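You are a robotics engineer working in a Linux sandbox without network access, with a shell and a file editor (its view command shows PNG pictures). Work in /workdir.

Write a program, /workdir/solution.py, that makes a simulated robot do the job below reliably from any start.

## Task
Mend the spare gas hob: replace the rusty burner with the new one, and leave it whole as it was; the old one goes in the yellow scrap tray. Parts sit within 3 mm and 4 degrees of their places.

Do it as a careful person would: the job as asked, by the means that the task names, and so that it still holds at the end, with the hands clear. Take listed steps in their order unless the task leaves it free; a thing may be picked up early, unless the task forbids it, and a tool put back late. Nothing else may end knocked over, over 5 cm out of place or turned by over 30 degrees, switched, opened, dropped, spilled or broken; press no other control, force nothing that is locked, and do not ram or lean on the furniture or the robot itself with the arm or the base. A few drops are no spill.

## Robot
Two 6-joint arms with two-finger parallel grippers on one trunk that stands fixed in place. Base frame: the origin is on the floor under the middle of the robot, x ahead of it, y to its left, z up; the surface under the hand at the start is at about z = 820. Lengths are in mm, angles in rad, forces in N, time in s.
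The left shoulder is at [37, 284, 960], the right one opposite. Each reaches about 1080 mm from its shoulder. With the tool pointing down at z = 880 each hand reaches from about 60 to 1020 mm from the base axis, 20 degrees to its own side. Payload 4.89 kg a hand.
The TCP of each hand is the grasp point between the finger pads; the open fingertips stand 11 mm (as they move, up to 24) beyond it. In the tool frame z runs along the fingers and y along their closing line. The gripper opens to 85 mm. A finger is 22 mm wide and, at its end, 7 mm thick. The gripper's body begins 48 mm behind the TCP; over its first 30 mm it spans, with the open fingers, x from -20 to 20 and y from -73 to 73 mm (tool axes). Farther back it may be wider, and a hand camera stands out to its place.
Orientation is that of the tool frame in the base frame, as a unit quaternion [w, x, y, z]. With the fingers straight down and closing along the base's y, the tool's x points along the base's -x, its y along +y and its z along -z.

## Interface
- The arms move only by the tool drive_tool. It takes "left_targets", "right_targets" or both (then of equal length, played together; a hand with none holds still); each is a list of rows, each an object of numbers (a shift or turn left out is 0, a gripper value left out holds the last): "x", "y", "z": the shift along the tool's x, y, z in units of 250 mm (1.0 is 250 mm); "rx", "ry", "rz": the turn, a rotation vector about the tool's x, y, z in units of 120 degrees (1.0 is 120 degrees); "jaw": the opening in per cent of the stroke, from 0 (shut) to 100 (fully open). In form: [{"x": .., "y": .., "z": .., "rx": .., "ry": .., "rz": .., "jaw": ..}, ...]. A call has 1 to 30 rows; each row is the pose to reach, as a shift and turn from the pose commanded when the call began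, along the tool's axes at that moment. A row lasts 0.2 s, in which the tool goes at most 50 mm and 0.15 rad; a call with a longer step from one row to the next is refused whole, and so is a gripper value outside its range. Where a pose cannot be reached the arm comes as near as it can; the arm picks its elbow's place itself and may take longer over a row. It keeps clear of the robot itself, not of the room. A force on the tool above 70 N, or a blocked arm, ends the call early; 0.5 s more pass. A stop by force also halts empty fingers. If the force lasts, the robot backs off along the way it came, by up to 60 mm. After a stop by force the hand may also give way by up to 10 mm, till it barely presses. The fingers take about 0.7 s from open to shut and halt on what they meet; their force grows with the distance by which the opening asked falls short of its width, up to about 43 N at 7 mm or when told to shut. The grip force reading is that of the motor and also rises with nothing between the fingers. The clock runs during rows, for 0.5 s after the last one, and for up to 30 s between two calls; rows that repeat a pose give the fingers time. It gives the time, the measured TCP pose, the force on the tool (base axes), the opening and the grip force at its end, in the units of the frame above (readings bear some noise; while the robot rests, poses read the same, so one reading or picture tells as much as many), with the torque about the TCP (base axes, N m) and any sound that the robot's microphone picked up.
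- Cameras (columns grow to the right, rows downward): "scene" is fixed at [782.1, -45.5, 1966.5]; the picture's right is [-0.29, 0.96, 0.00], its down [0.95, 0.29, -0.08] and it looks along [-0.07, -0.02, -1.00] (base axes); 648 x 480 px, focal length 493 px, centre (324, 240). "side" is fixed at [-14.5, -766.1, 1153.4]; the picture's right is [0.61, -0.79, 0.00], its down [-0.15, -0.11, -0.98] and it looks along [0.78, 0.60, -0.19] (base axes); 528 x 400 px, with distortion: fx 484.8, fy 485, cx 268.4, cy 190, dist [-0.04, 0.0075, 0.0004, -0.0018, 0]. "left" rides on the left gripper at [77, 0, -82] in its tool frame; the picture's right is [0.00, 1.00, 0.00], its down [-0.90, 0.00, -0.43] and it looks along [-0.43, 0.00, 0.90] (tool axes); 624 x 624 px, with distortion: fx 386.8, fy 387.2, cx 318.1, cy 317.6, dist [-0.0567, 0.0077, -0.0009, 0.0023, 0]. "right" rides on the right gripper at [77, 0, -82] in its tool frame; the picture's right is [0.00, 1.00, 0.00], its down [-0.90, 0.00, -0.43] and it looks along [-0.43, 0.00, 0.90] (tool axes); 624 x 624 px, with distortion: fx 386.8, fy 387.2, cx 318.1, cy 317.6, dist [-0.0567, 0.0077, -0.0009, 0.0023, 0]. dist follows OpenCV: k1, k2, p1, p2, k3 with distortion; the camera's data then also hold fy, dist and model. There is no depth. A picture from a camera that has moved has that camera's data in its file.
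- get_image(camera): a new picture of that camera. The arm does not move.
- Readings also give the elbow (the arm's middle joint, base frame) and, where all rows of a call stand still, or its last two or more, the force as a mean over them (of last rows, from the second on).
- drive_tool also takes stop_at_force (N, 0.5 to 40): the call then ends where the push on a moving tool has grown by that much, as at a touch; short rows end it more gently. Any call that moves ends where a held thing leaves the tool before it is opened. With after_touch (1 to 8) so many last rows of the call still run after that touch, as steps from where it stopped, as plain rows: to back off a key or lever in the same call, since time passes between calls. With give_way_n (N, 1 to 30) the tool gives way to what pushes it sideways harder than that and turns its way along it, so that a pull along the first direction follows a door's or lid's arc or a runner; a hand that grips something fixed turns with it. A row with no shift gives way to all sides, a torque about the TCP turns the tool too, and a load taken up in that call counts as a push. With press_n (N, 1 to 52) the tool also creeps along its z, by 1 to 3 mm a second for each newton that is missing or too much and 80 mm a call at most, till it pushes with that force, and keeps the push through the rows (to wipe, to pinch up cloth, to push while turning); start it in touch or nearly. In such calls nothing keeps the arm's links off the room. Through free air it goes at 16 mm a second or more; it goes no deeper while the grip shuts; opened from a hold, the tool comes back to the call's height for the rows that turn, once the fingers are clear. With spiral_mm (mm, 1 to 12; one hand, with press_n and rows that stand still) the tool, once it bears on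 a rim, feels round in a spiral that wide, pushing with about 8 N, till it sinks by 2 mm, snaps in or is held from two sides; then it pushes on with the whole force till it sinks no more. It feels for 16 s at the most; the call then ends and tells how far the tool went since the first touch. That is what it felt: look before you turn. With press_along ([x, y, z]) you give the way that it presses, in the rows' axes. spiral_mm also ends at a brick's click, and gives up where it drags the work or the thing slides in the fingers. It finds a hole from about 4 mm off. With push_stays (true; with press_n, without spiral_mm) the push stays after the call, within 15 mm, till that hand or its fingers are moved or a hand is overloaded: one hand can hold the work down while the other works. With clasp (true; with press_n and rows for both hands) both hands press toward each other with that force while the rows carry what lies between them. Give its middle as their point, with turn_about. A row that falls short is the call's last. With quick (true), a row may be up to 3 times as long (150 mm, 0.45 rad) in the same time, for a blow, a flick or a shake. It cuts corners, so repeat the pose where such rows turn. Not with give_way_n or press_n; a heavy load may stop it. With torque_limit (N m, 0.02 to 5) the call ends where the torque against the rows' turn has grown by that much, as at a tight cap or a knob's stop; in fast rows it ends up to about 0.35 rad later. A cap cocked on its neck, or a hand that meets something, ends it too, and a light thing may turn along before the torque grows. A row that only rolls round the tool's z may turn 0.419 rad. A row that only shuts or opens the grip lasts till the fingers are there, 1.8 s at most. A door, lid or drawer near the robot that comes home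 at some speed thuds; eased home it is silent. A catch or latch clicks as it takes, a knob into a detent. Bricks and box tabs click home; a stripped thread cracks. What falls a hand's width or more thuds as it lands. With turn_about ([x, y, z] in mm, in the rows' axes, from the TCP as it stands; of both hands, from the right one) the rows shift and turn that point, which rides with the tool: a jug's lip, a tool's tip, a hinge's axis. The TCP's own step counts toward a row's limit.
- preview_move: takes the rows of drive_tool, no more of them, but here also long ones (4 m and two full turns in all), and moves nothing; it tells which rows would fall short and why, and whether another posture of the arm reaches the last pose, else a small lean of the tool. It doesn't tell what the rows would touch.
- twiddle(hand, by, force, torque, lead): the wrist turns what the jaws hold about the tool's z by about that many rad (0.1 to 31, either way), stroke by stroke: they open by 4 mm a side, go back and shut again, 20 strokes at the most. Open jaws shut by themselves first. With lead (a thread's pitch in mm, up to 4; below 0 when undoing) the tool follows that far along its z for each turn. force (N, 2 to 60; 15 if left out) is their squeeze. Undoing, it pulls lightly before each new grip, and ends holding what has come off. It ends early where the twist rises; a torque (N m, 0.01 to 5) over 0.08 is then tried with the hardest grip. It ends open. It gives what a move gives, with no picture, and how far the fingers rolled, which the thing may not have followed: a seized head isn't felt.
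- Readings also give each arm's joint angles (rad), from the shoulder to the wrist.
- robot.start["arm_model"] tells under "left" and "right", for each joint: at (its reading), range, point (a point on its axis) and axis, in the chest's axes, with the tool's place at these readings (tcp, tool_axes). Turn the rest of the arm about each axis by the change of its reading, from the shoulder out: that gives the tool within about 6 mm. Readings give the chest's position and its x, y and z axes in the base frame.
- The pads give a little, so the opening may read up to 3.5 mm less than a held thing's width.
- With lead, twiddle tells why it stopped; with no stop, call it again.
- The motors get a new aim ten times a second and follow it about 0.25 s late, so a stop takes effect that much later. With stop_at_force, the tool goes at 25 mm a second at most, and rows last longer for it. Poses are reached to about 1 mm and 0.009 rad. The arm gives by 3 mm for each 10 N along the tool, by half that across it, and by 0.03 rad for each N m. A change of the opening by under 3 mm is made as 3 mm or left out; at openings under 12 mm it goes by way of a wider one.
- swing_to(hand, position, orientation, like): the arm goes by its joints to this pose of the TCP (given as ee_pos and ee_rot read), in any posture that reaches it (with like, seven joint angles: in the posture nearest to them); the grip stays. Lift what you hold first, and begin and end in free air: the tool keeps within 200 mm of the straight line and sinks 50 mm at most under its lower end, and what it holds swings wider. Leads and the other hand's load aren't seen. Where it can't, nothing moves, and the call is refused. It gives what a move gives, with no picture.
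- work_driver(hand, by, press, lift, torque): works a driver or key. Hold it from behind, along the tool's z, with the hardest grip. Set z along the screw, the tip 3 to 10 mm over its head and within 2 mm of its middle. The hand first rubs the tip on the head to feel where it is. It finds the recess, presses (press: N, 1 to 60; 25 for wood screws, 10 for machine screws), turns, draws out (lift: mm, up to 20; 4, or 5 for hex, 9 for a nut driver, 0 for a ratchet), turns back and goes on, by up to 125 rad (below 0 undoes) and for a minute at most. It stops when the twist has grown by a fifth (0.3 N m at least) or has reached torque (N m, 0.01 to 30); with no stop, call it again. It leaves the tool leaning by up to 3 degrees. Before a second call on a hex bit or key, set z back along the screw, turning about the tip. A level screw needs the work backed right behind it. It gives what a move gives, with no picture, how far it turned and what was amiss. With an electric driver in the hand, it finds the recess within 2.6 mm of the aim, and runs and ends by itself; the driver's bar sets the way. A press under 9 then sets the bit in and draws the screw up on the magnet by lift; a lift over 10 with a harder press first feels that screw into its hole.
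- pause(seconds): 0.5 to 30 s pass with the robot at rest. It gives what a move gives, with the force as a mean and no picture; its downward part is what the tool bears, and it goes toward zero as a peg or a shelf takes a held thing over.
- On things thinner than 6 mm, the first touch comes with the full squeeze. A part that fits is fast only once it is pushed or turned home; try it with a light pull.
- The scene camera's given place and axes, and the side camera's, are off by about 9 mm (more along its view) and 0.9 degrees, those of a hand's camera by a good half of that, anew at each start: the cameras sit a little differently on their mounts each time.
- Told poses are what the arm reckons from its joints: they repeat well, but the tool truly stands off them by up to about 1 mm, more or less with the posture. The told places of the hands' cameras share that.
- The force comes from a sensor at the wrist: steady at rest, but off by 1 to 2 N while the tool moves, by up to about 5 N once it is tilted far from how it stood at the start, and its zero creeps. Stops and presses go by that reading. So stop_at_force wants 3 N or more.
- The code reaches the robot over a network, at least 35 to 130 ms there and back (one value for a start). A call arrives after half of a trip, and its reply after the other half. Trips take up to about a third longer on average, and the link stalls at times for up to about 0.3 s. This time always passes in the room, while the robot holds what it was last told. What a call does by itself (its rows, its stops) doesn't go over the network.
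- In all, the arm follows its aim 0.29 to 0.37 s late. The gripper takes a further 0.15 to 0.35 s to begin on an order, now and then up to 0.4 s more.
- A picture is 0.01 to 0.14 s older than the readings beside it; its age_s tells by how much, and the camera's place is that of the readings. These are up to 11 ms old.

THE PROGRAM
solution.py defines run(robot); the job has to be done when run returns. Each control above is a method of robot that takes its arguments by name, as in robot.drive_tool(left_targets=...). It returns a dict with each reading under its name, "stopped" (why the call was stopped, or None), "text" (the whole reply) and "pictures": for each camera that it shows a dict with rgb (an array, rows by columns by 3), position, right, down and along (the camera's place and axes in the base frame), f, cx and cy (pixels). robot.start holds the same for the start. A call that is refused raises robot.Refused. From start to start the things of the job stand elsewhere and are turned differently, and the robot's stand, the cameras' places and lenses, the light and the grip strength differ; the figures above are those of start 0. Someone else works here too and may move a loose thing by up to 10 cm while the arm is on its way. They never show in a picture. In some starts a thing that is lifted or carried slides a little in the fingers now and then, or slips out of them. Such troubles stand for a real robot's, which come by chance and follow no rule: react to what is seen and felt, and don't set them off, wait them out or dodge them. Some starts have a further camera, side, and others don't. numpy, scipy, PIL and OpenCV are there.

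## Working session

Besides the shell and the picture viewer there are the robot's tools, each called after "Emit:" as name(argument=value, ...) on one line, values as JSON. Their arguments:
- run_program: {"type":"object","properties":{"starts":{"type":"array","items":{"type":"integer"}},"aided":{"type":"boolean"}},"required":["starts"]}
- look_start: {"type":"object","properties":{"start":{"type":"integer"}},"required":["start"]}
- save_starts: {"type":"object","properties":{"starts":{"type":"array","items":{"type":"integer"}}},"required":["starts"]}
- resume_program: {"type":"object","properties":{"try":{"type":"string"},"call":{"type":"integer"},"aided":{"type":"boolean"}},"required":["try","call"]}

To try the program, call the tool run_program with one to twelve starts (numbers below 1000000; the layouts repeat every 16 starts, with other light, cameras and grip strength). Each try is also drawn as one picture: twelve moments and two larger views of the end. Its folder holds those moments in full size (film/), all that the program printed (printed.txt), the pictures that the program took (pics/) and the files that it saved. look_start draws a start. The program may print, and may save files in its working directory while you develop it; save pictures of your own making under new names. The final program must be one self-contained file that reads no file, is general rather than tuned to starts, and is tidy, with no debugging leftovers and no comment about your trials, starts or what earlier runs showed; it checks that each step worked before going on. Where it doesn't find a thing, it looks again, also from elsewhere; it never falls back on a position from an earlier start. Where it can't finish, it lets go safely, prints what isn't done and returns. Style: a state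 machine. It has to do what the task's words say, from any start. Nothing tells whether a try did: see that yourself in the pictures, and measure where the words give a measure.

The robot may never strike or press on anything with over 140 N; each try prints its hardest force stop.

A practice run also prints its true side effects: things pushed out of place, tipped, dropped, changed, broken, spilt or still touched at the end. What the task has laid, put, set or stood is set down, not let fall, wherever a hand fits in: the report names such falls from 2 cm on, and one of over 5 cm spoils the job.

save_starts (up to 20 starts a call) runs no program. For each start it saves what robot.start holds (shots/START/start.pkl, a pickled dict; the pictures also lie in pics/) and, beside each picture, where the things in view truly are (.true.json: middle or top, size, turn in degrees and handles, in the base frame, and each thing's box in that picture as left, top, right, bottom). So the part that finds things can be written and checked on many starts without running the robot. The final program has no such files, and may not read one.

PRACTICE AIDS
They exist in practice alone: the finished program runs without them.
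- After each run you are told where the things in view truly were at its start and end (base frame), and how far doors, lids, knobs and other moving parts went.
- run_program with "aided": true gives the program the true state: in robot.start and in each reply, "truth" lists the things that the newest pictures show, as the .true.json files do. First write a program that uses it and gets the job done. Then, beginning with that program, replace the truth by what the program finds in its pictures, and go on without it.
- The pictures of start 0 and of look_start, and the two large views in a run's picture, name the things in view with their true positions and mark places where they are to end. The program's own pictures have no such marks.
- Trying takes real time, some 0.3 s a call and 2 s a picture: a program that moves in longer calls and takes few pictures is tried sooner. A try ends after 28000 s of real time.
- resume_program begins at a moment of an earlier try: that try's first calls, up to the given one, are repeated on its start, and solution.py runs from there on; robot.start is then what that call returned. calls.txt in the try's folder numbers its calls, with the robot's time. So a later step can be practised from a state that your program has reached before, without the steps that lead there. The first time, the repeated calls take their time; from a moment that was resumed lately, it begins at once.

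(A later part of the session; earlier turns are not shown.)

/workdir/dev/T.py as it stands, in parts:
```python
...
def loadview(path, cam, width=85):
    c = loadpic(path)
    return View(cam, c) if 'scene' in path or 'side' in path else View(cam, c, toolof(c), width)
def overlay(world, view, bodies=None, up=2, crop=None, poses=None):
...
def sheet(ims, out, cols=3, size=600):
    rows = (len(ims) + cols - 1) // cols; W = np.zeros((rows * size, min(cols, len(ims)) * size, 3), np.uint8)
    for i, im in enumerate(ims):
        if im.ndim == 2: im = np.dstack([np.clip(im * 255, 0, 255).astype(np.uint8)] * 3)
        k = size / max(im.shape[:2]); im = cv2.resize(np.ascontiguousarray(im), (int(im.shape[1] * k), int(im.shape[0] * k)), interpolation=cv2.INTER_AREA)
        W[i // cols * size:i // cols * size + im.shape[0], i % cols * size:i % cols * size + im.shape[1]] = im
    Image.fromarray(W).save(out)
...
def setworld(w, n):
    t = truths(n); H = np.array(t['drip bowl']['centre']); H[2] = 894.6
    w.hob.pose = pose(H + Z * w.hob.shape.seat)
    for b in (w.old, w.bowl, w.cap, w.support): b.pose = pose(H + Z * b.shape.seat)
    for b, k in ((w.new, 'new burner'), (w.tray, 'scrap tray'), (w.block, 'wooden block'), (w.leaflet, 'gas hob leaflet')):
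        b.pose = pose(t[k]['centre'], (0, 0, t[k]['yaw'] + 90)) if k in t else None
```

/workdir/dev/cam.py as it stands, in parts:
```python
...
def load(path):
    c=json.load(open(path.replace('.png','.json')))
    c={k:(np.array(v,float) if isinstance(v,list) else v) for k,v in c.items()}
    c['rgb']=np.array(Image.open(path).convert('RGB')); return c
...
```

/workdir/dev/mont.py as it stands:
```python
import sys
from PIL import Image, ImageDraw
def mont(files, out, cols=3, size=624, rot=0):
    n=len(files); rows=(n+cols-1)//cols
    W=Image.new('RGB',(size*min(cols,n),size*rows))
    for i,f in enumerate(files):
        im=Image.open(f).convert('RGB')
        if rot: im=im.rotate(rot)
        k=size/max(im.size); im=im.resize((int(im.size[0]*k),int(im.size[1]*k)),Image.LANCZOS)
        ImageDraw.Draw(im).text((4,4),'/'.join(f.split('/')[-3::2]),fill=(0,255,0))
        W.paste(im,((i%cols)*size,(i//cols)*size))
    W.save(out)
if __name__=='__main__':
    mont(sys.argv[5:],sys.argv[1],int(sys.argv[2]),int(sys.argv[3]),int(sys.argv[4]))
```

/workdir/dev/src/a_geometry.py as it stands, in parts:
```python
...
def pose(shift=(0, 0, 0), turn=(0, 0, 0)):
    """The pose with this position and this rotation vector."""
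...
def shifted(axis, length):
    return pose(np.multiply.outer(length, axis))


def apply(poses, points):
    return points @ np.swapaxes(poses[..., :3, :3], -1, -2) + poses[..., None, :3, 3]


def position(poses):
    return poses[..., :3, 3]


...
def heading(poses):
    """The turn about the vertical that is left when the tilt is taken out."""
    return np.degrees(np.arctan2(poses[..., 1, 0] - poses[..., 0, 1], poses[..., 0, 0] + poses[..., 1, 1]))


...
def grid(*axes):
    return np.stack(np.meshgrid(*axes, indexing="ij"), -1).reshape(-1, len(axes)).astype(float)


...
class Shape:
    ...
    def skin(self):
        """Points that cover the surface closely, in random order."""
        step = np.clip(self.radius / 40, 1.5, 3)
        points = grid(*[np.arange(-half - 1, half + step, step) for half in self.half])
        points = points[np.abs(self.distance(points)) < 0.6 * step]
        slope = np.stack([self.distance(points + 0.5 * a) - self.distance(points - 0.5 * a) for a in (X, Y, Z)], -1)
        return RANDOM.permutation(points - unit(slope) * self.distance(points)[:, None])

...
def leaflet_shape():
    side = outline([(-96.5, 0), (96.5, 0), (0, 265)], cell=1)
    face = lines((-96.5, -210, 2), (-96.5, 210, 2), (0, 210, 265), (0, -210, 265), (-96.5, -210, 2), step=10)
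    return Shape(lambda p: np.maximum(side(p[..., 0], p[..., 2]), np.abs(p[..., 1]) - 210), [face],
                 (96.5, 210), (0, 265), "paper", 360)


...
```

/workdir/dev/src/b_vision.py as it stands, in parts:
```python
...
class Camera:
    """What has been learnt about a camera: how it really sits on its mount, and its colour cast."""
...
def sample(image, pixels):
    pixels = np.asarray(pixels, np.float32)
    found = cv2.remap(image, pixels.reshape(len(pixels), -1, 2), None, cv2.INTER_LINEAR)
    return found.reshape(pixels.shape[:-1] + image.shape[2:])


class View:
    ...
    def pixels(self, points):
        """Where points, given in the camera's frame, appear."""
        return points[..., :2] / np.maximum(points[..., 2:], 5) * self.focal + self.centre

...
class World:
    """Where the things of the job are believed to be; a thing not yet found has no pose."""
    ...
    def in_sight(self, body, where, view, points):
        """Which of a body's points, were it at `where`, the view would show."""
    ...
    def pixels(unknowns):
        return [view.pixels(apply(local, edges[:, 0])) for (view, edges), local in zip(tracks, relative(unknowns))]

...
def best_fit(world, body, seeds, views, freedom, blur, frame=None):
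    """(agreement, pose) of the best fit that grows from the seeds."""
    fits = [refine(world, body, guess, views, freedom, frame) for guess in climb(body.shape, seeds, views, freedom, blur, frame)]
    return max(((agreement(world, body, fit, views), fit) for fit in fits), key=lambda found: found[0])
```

View /tmp/o.png

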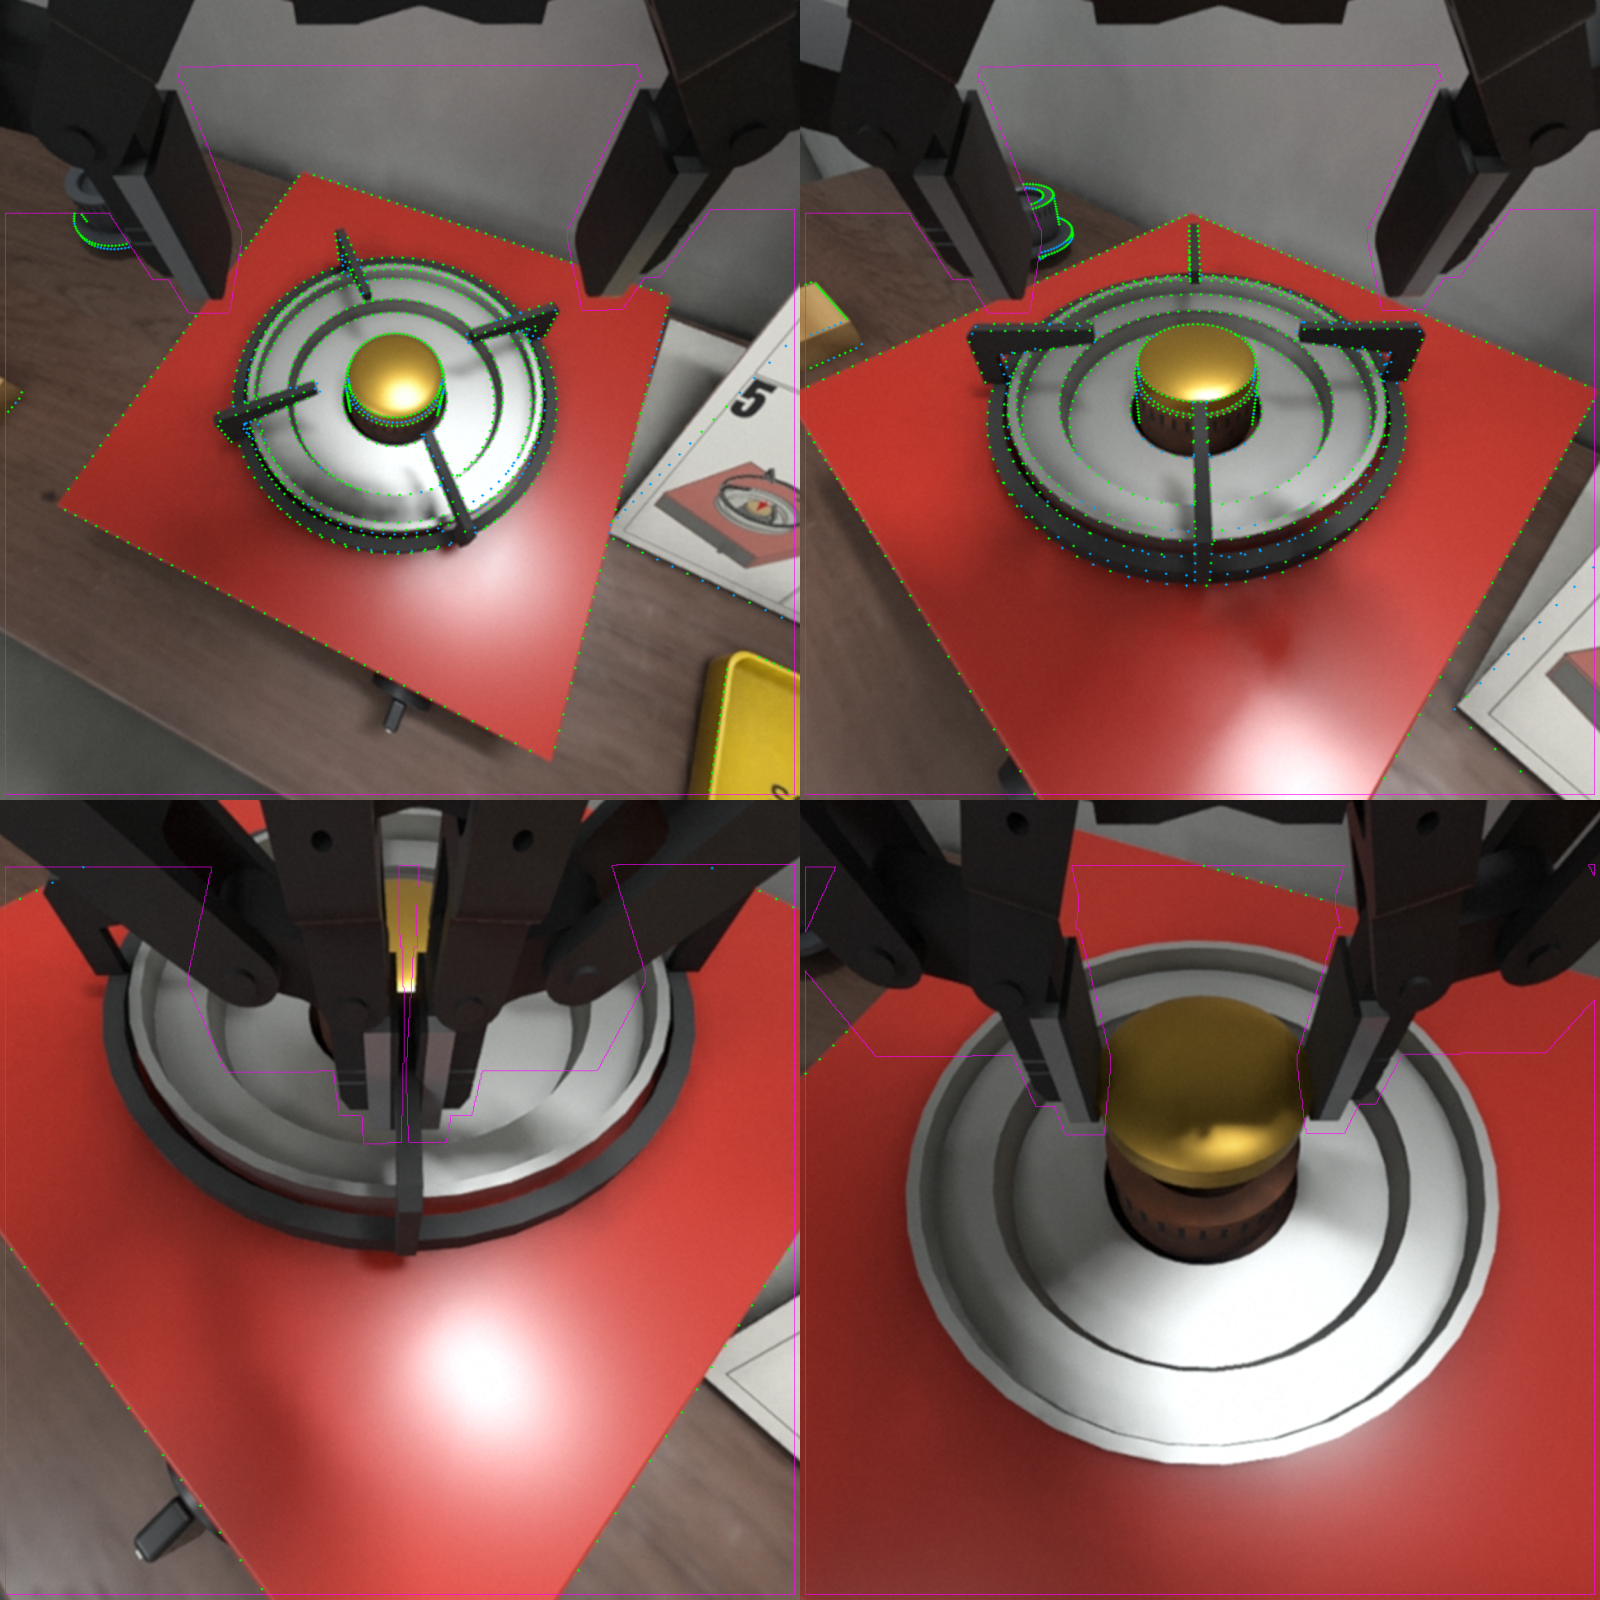

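```bash
cd /workdir/dev; cat > t2.py <<'EOF'
from T import *
def sweep(w, body, views, centre, half, step, turns):
    cells = grid(np.arange(-half[0], half[0] + 1, step), np.arange(-half[1], half[1] + 1, step), turns)
    seeds = pose(np.c_[cells[:, :2] + centre[:2], np.full(len(cells), w.table + body.shape.half[2])], np.outer(cells[:, 2], Z))
    return best_fit(w, body, seeds, views, FLAT, step * 0.7)
w=World(); w0=World(); stats={}
ims=[]
for n in range(16):
    for b in w.bodies: b.pose=None
    setworld(w0,n)
    cam=Camera('scene'); v=loadview(f'/workdir/shots/{n}/pics/000_scene.png',cam); t=time.time()
    a,w.hob.pose=sweep(w,w.hob,[v],np.array([850,0]),(300,500),15,np.arange(-40,41,10))
    for b in (w.old,w.bowl,w.cap,w.support): b.pose=w.top@shifted(Z,b.shape.seat)
    pts=w.bowl.shape.skin[:600]; pts=pts[w.in_sight(w.bowl,w.bowl.pose,v,pts)]
    h=sample(v.hues,v.pixels(apply(inv(v.pose)@w.bowl.pose,pts))); h=h[(h[:,2]>.2)&(h[:,2]<.95)]
    cam.cast=np.median(h[:,:2],0)
    err=position(w.hob.pose)-position(w0.hob.pose); s=f'{n} hob {a:.2f} {err[:2].round()} {heading(w.hob.pose):.1f} cast {cam.cast} {len(h)}'
    H=position(w.hob.pose)
    for b,half,step,turns in ((w.leaflet,(250,900),20,np.arange(-30,31,6)),(w.tray,(250,800),10,np.arange(-90,90,12)),(w.new,(250,800),6,[0]),(w.block,(250,800),8,np.arange(-45,45,15))):
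        a,b.pose=sweep(w,b,[v],H,half,step,turns); b0=[x for x in w0.bodies if x.name==b.name][0]
        s+=f' | {b.name[:5]} {a:.2f} {(position(b.pose)-position(b0.pose)-err)[:2].round() if b0.pose is not None else None}'
    print(s,round(time.time()-t,1))
    for b in w.bodies:
        pts=b.shape.skin[:400]; pts=pts[w.in_sight(b,b.pose,v,pts)]
        if len(pts)>10: stats.setdefault(b.name,[]).append(np.percentile(sample(v.hues,v.pixels(apply(inv(v.pose)@b.pose,pts)))-(*cam.cast,0),[20,50,80],axis=0))
    pts=H*(1,1,0)+grid(np.arange(-180,150,20),np.arange(400,600,20),[820])
    stats.setdefault('table',[]).append(np.percentile(sample(v.hues,v.pixels(apply(inv(v.pose),pts)))-(*cam.cast,0),[20,50,80],axis=0))
    ims.append(overlay(w,v,up=1))
for k,s in stats.items():
    s=np.array(s); print(k,'p20',np.percentile(s[:,0],20,axis=0),'med',np.median(s[:,1],0),'p80',np.percentile(s[:,2],80,axis=0))
sheet(ims[:6],'/tmp/o.png',3,648)
EOF
python t2.py
```

```text
0 hob 0.27 [ 8. -2.] -0.3 cast [0.01 0.  ] 183 | leafl 0.45 [0. 7.] | scrap 0.86 [1. 3.] | new b 0.78 [ 2. -2.] | woode 0.70 [ 3. -2.] 4.3
1 hob 0.26 [8. 7.] 0.4 cast [-0.02  0.01] 211 | leafl 0.45 [52.  6.] | scrap 0.77 [3. 8.] | new b 0.75 [ 2. -0.] | woode 0.71 [ 1. -1.] 3.2
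2 hob 0.30 [-1. 18.] 0.3 cast [0.07 0.11] 257 | leafl 0.43 None | scrap 0.60 [-6. -5.] | new b 0.81 [2. 3.] | woode 0.84 [3. 4.] 3.3
3 hob 0.42 [ 0. -7.] -0.5 cast [0.03 0.04] 265 | leafl 0.39 None | scrap 0.59 [-3.  1.] | new b 0.69 [4. 2.] | woode 0.43 [ -98. -514.] 3.2
4 hob 0.36 [-11.   3.] -0.3 cast [-0.01  0.04] 277 | leafl 0.39 None | scrap 0.80 [-2.  1.] | new b 0.81 [2. 0.] | woode 0.57 [2. 1.] 3.2
5 hob 0.40 [-29. -12.] -0.1 cast [0.06 0.11] 256 | leafl 0.34 None | scrap 0.36 None | new b 0.73 [ 2. -0.] | woode 0.40 [-1. -2.] 3.1
6 hob 0.29 [ 34. -19.] 0.3 cast [-0.03 -0.01] 208 | leafl 0.40 None | scrap 0.43 [ 5. -2.] | new b 0.78 [2. 0.] | woode 0.43 [ 0. -1.] 3.0
7 hob 0.33 [11.  4.] 0.5 cast [-0.02 -0.02] 192 | leafl 0.30 [ 6. 14.] | scrap 0.80 [3. 0.] | new b 0.73 [-0. -1.] | woode 0.12 None 3.1
8 hob 0.31 [1. 8.] -0.8 cast [0.02 0.01] 280 | leafl 0.40 None | scrap 0.79 [-12.  -5.] | new b 0.80 [-1.  8.] | woode 0.80 [-2. 11.] 3.1
9 hob 0.47 [-10. -13.] -0.7 cast [0.06 0.08] 245 | leafl 0.46 None | scrap 0.83 None | new b 0.68 [3. 4.] | woode 0.41 [ -72. -615.] 2.9
10 hob 0.45 [-4. 13.] 0.8 cast [0.03 0.05] 269 | leafl 0.37 [28.  1.] | scrap 0.00 [ 157. -234.] | new b 0.79 [-2.  2.] | woode 0.71 [-4.  1.] 2.8
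11 hob 0.41 [-20.  14.] -0.1 cast [-0.03 -0.04] 248 | leafl 0.45 [52. -0.] | scrap 0.17 [-0. 94.] | new b 0.78 [1. 1.] | woode 0.82 [1. 1.] 2.9
12 hob 0.37 [-4.  3.] 0.8 cast [0.01 0.03] 288 | leafl 0.38 None | scrap 0.73 [ 1. -6.] | new b 0.81 [2. 7.] | woode 0.75 [-4.  6.] 3.2
13 hob 0.33 [3. 1.] 0.7 cast [-0.    0.03] 198 | leafl 0.36 None | scrap 0.77 [ 4. -1.] | new b 0.70 [-0. -0.] | woode 0.13 [-144. -478.] 3.2
14 hob 0.29 [-9. -2.] 0.0 cast [-0.02 -0.01] 221 | leafl 0.40 None | scrap 0.79 [0. 2.] | new b 0.78 [-1. -1.] | woode 0.35 [ 1. -2.] 3.0
15 hob 0.44 [17.  7.] 0.1 cast [0.01 0.  ] 206 | leafl 0.47 None | scrap 0.85 [2. 3.] | new b 0.83 [-1. -0.] | woode 0.79 None 3.2
gas hob p20 [0.25 0.   0.29] med [0.7  0.07 0.65] p80 [1.1  0.15 0.77]
scrap tray p20 [0.09 0.06 0.43] med [0.18 0.87 0.63] p80 [0.22 1.3  0.81]
leaflet p20 [0.01 0.02 0.41] med [0.03 0.04 0.62] p80 [0.34 0.07 0.78]
wooden block p20 [0.16 0.16 0.29] med [0.25 0.42 0.5 ] p80 [0.28 0.8  0.75]
rusty burner p20 [0.06 0.02 0.21] med [0.18 0.17 0.32] p80 [0.36 0.41 0.58]
new burner p20 [-0.04 -0.06  0.19] med [-0.02 -0.05  0.25] p80 [ 0.04 -0.    0.33]
drip bowl p20 [-0.01 -0.02  0.45] med [0.  0.  0.7] p80 [0.02 0.01 0.97]
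flame cap p20 [0.09 0.34 0.42] med [0.22 0.62 0.61] p80 [0.26 0.87 0.87]
pan support p20 [ 0.01 -0.01  0.27] med [0.17 0.   0.38] p80 [0.59 0.04 0.6 ]
table p20 [ 0.01 -0.04  0.  ] med [0.23 0.14 0.26] p80 [0.28 0.17 0.31]
```

View /tmp/o.png

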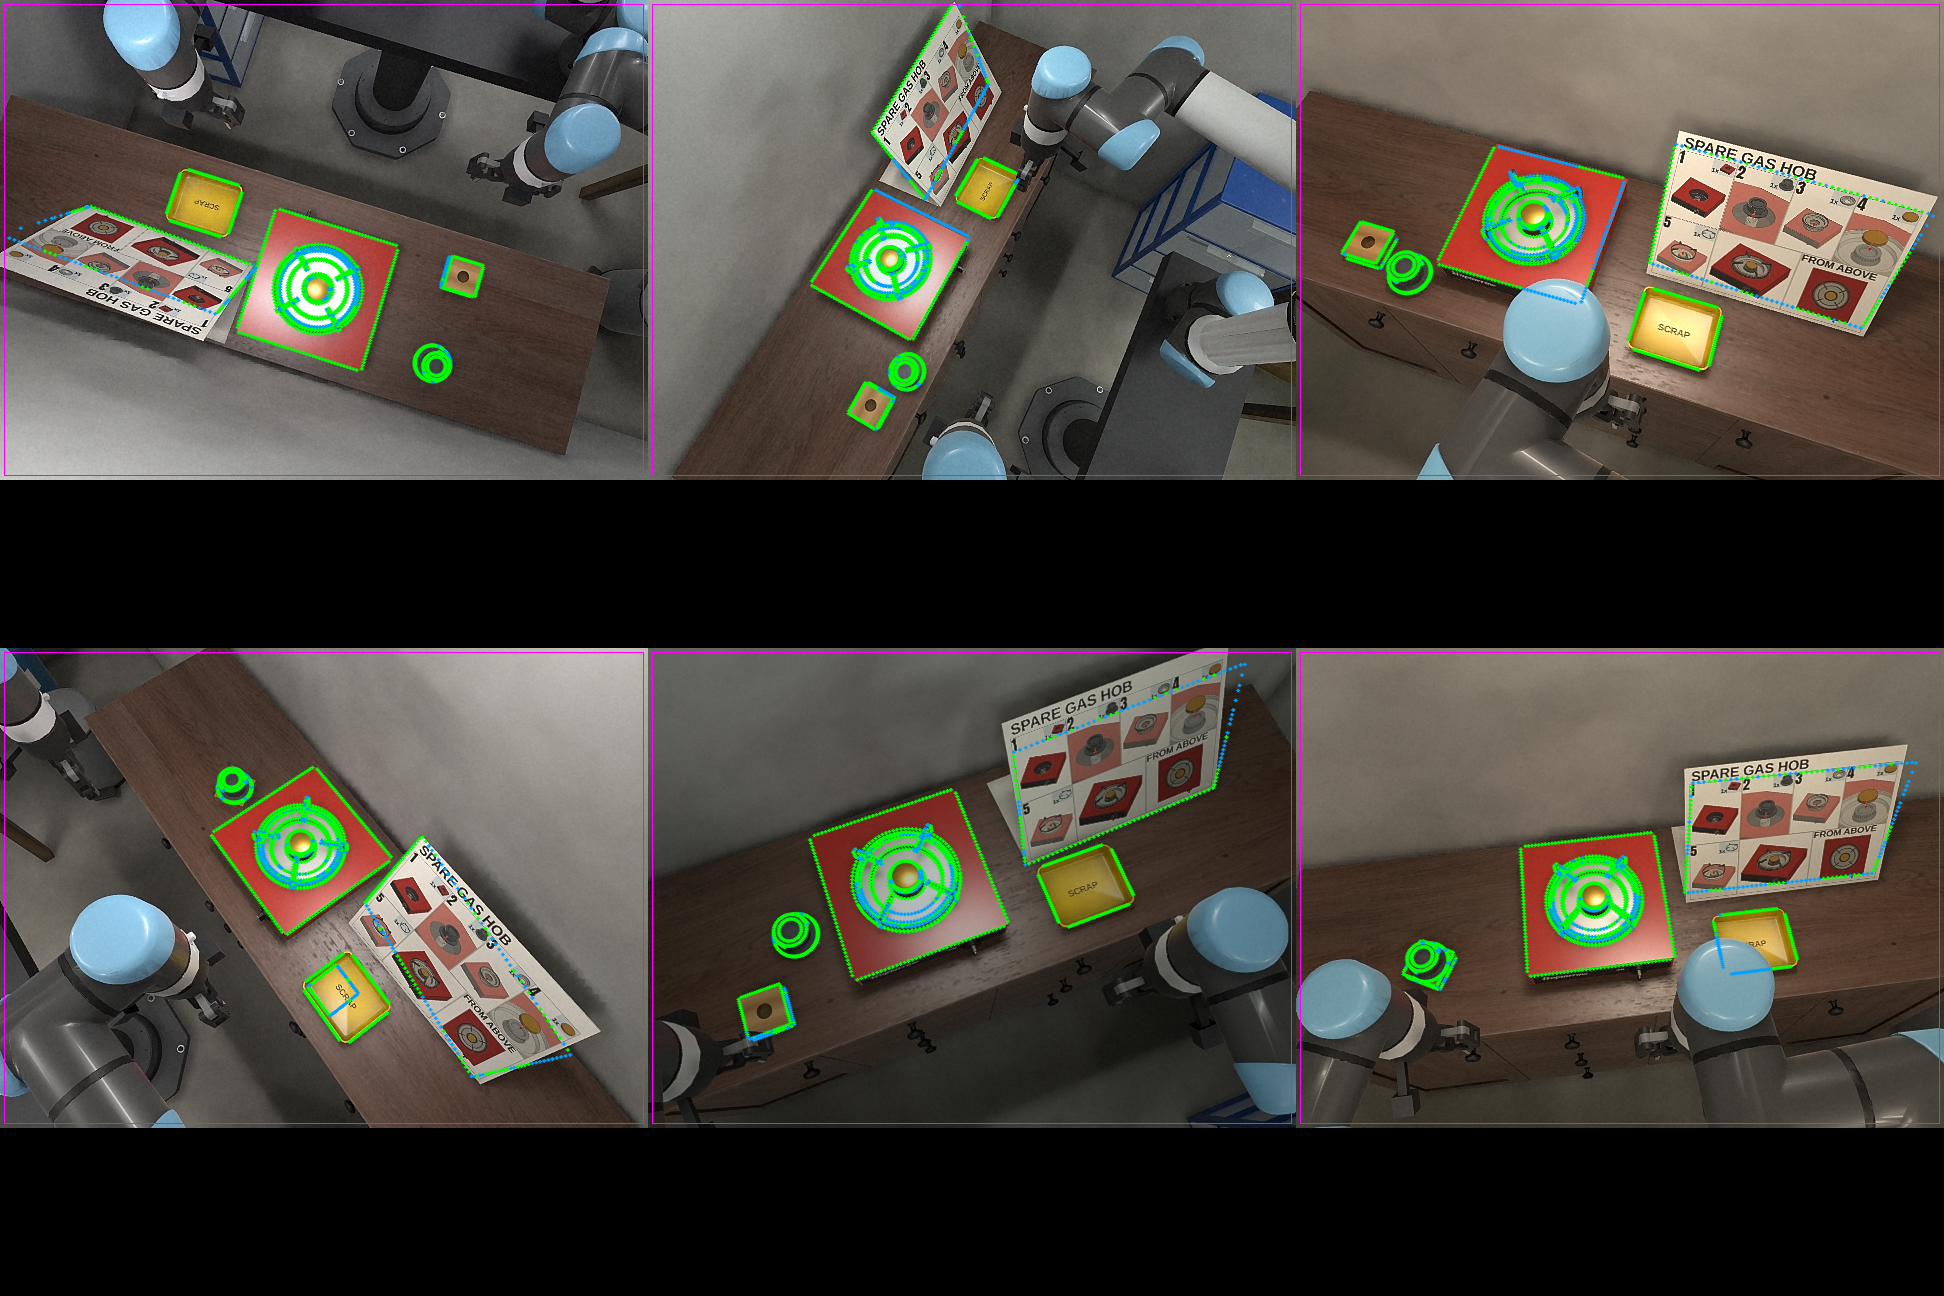

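```bash
cd /workdir; ls shots/*/pics/*side.png | wc -l; python dev/mont.py /tmp/m.png 3 528 0 $(ls shots/*/pics/*side.png | head -3)
```

```text
16
```

View /tmp/m.png

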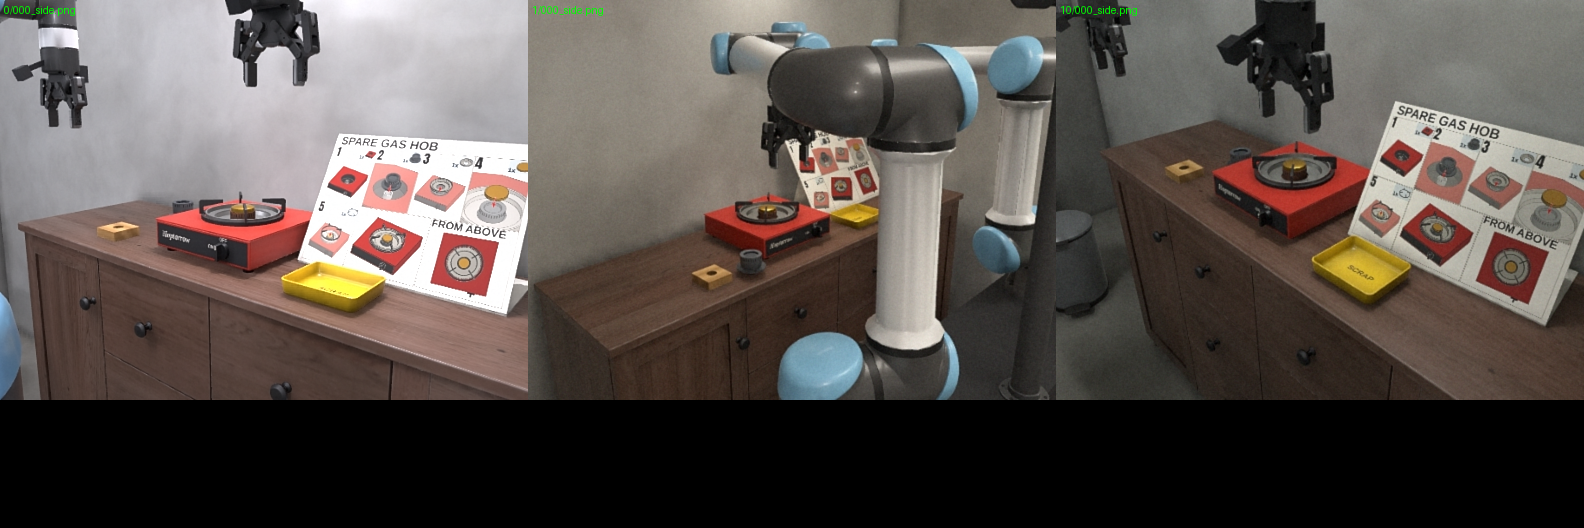

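```bash
cd /workdir/dev; python - <<'EOF'
import pickle, numpy as np
np.set_printoptions(precision=1, suppress=True, linewidth=200)
for n in range(16):
    s=pickle.load(open(f'/workdir/shots/{n}/start.pkl','rb'))
    if n==0: print([k for k in s]); print(s['arm_model']['left'] if isinstance(s['arm_model'],dict) else s['arm_model'])
    print(n, s['chest position'], np.array(s['left_ee_pos']), np.array(s['right_ee_pos']), np.array(s['left_joint angles'])[-1], np.array(s['pictures']['scene']['position']), round(s['pictures']['scene']['f']))
EOF
sed -i 's/side = outline(\[(-96.5, 0), (96.5, 0), (0, 265)\], cell=1)/side = outline([(-96.5, 0), (96.5, 0), (44, 265)], cell=1)/; s/(0, 210, 265), (0, -210, 265)/(44, 210, 264), (44, -210, 264)/' src/a_geometry.py; python t2.py | cut -c1-90 | head -16
```

```text
['stopped', 'text', 'clock', 'left_ee_pos', 'left_ee_rot', 'left_force', 'left_moment', 'left_grip_width', 'left_gripper_force', 'left_joint angles', 'left_elbow', 'right_ee_pos', 'right_ee_rot', 'right_force', 'right_moment', 'right_grip_width', 'right_gripper_force', 'right_joint angles', 'right_elbow', 'chest position', 'chest axes', 'pictures', 'arm_model']
{'at': [0.16668, -0.00332, 0.0, 1.65091, 1.64707, 1.57149, 0.16389], 'range': [[-2.96706, 2.96706], [-1.65806, 1.95477], [0.0, 0.0], [0.03491, 2.86234], [-1.15192, 4.76475], [-2.96706, 2.96706], [-3.05433, 3.05433]], 'point': [[60.0, 420.0, 0.0], [37.1, 283.9, 0.0], [37.1, 283.9, 0.0], [57.5, 413.3, 425.0], [442.9, 348.5, 394.9], [421.8, 223.3, 394.9], [520.4, 206.8, 294.9]], 'axis': [[0.0, 0.0, -1.0], [0.1659, 0.9862, 0.0], [0.0, 0.0, 0.0], [0.1659, 0.9862, 0.0], [-0.1659, -0.9862, 0.0], [0.9862, -0.1659, -0.0005], [0.0004, -0.0007, 1.0]], 'slides': [False, False, False, False, False, False, False], 'tcp': [520.4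, 206.9, 152.8], 'tool_axes': [[-1.0, 0.0028, 0.0004], [0.0028, 1.0, 0.0007], [-0.0004, 0.0007, -1.0]]}
0 [0.1, 0.1, 960.0] [ 520.4  206.9 1112.7] [ 577.  -311.9 1190.5] 0.164 [ 782.1  -45.5 1966.5] 493
1 [0.0, 0.0, 960.0] [ 467.5   80.6 1170.7] [ 578.8 -417.3 1122.4] 0.44 [ 511.6   -4.2 1853.4] 411
2 [0.1, 0.1, 959.9] [ 470.7   57.5 1115.4] [ 549.6 -378.6 1170.5] 0.476 [ 412.7 -455.9 1857.2] 576
3 [0.1, -0.2, 960.0] [ 519.7  210.  1120.9] [ 506.3 -238.8 1189.7] 0.159 [ 596.1 -412.6 1886.1] 495
4 [-0.0, 0.1, 960.2] [ 558.6  241.2 1137.9] [ 471.6 -303.8 1104.1] 0.089 [ 429.   -35.  1889.9] 590
5 [0.1, 0.0, 959.8] [ 551.9   96.2 1098.3] [ 498.2 -257.3 1175.8] 0.353 [ 374.6 -158.1 1904.6] 551
6 [0.0, 0.1, 959.9] [ 616.3  186.6 1104.5] [ 496.6 -260.6 1155.8] 0.175 [ 347.3  -19.4 1876. ] 629
7 [0.1, 0.0, 960.0] [ 453.4  139.9 1186.9] [ 590.1 -356.7 1154.6] 0.337 [ 528.1  216.9 2172.2] 622
8 [0.1, -0.0, 960.1] [ 531.7  177.6 1120.5] [ 489.2 -273.7 1171.6] 0.22 [ 590.3 -335.4 1895.1] 512
9 [0.1, 0.1, 960.1] [ 540.2  150.1 1171.5] [ 503.8 -245.7 1179.9] 0.267 [ 768.3 -346.3 1931.9] 394
10 [0.1, 0.1, 959.9] [ 517.6  214.6 1146. ] [ 534.5 -347.7 1168.3] 0.152 [ 182.5 -294.  2177.8] 659
11 [-0.0, 0.0, 960.0] [ 523.5  200.9 1091.8] [ 588.8 -327.  1095.4] 0.178 [ 334.8 -215.7 1895.3] 564
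12 [-0.2, -0.2, 959.8] [ 548.1  117.1 1114.7] [ 490.2 -389.  1195.7] 0.319 [ 558.9 -457.9 1942.5] 483
13 [0.0, -0.0, 960.0] [ 543.6  136.9 1143.3] [ 516.4 -217.6 1161.6] 0.288 [ 584.8 -189.6 1914.8] 477
14 [-0.0, -0.0, 960.0] [ 526.5  192.1 1106.5] [ 483.1 -284.8 1179.6] 0.194 [ 428.5   34.7 1904.2] 613
15 [-0.0, -0.0, 960.0] [ 459.4  118.4 1194.1] [ 489.2 -336.7 1183.6] 0.375 [ 755.9  -42.8 1970. ] 352
0 hob 0.27 [ 8. -2.] -0.3 cast [0.01 0.  ] 183 | leafl 0.73 [1. 1.] | scrap 0.85 [1. 3.] |
1 hob 0.26 [8. 7.] 0.5 cast [-0.02  0.01] 213 | leafl 0.66 [4. 9.] | scrap 0.77 [4. 8.] | 
2 hob 0.35 [ 3. 16.] -0.4 cast [0.07 0.11] 255 | leafl 0.65 None | scrap 0.66 [-10.  -3.] 
3 hob 0.43 [ 0. -7.] -0.6 cast [0.03 0.04] 265 | leafl 0.66 None | scrap 0.60 [-4.  1.] | 
4 hob 0.36 [-11.   3.] -0.4 cast [-0.01  0.04] 274 | leafl 0.64 None | scrap 0.83 [-2.  2.
5 hob 0.40 [-29. -12.] 0.0 cast [0.06 0.11] 255 | leafl 0.57 None | scrap 0.41 None | new 
6 hob 0.30 [ 34. -19.] 0.3 cast [-0.03 -0.01] 209 | leafl 0.60 None | scrap 0.42 [ 5. -2.]
7 hob 0.33 [11.  5.] 0.5 cast [-0.02 -0.02] 192 | leafl 0.71 [4. 3.] | scrap 0.83 [3. 0.] 
8 hob 0.31 [2. 8.] -0.7 cast [0.02 0.01] 279 | leafl 0.63 None | scrap 0.80 [-13.  -5.] | 
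9 hob 0.47 [-10. -13.] -0.7 cast [0.06 0.08] 242 | leafl 0.62 None | scrap 0.82 None | new
10 hob 0.44 [-4. 13.] 0.8 cast [0.03 0.05] 269 | leafl 0.57 [ 5. -0.] | scrap 0.00 [ 157. 
11 hob 0.41 [-20.  13.] -0.1 cast [-0.03 -0.04] 249 | leafl 0.49 [1. 2.] | scrap 0.23 [ 1.
12 hob 0.37 [-3.  2.] 0.7 cast [0.01 0.03] 288 | leafl 0.60 None | scrap 0.76 [ 1. -6.] | 
13 hob 0.33 [3. 0.] 0.8 cast [-0.    0.03] 198 | leafl 0.68 None | scrap 0.75 [ 4. -1.] | 
14 hob 0.29 [-9. -2.] 0.0 cast [-0.02 -0.01] 221 | leafl 0.68 None | scrap 0.84 [0. 3.] | 
15 hob 0.44 [17.  7.] 0.1 cast [0.01 0.  ] 202 | leafl 0.74 None | scrap 0.86 [2. 2.] | ne
```

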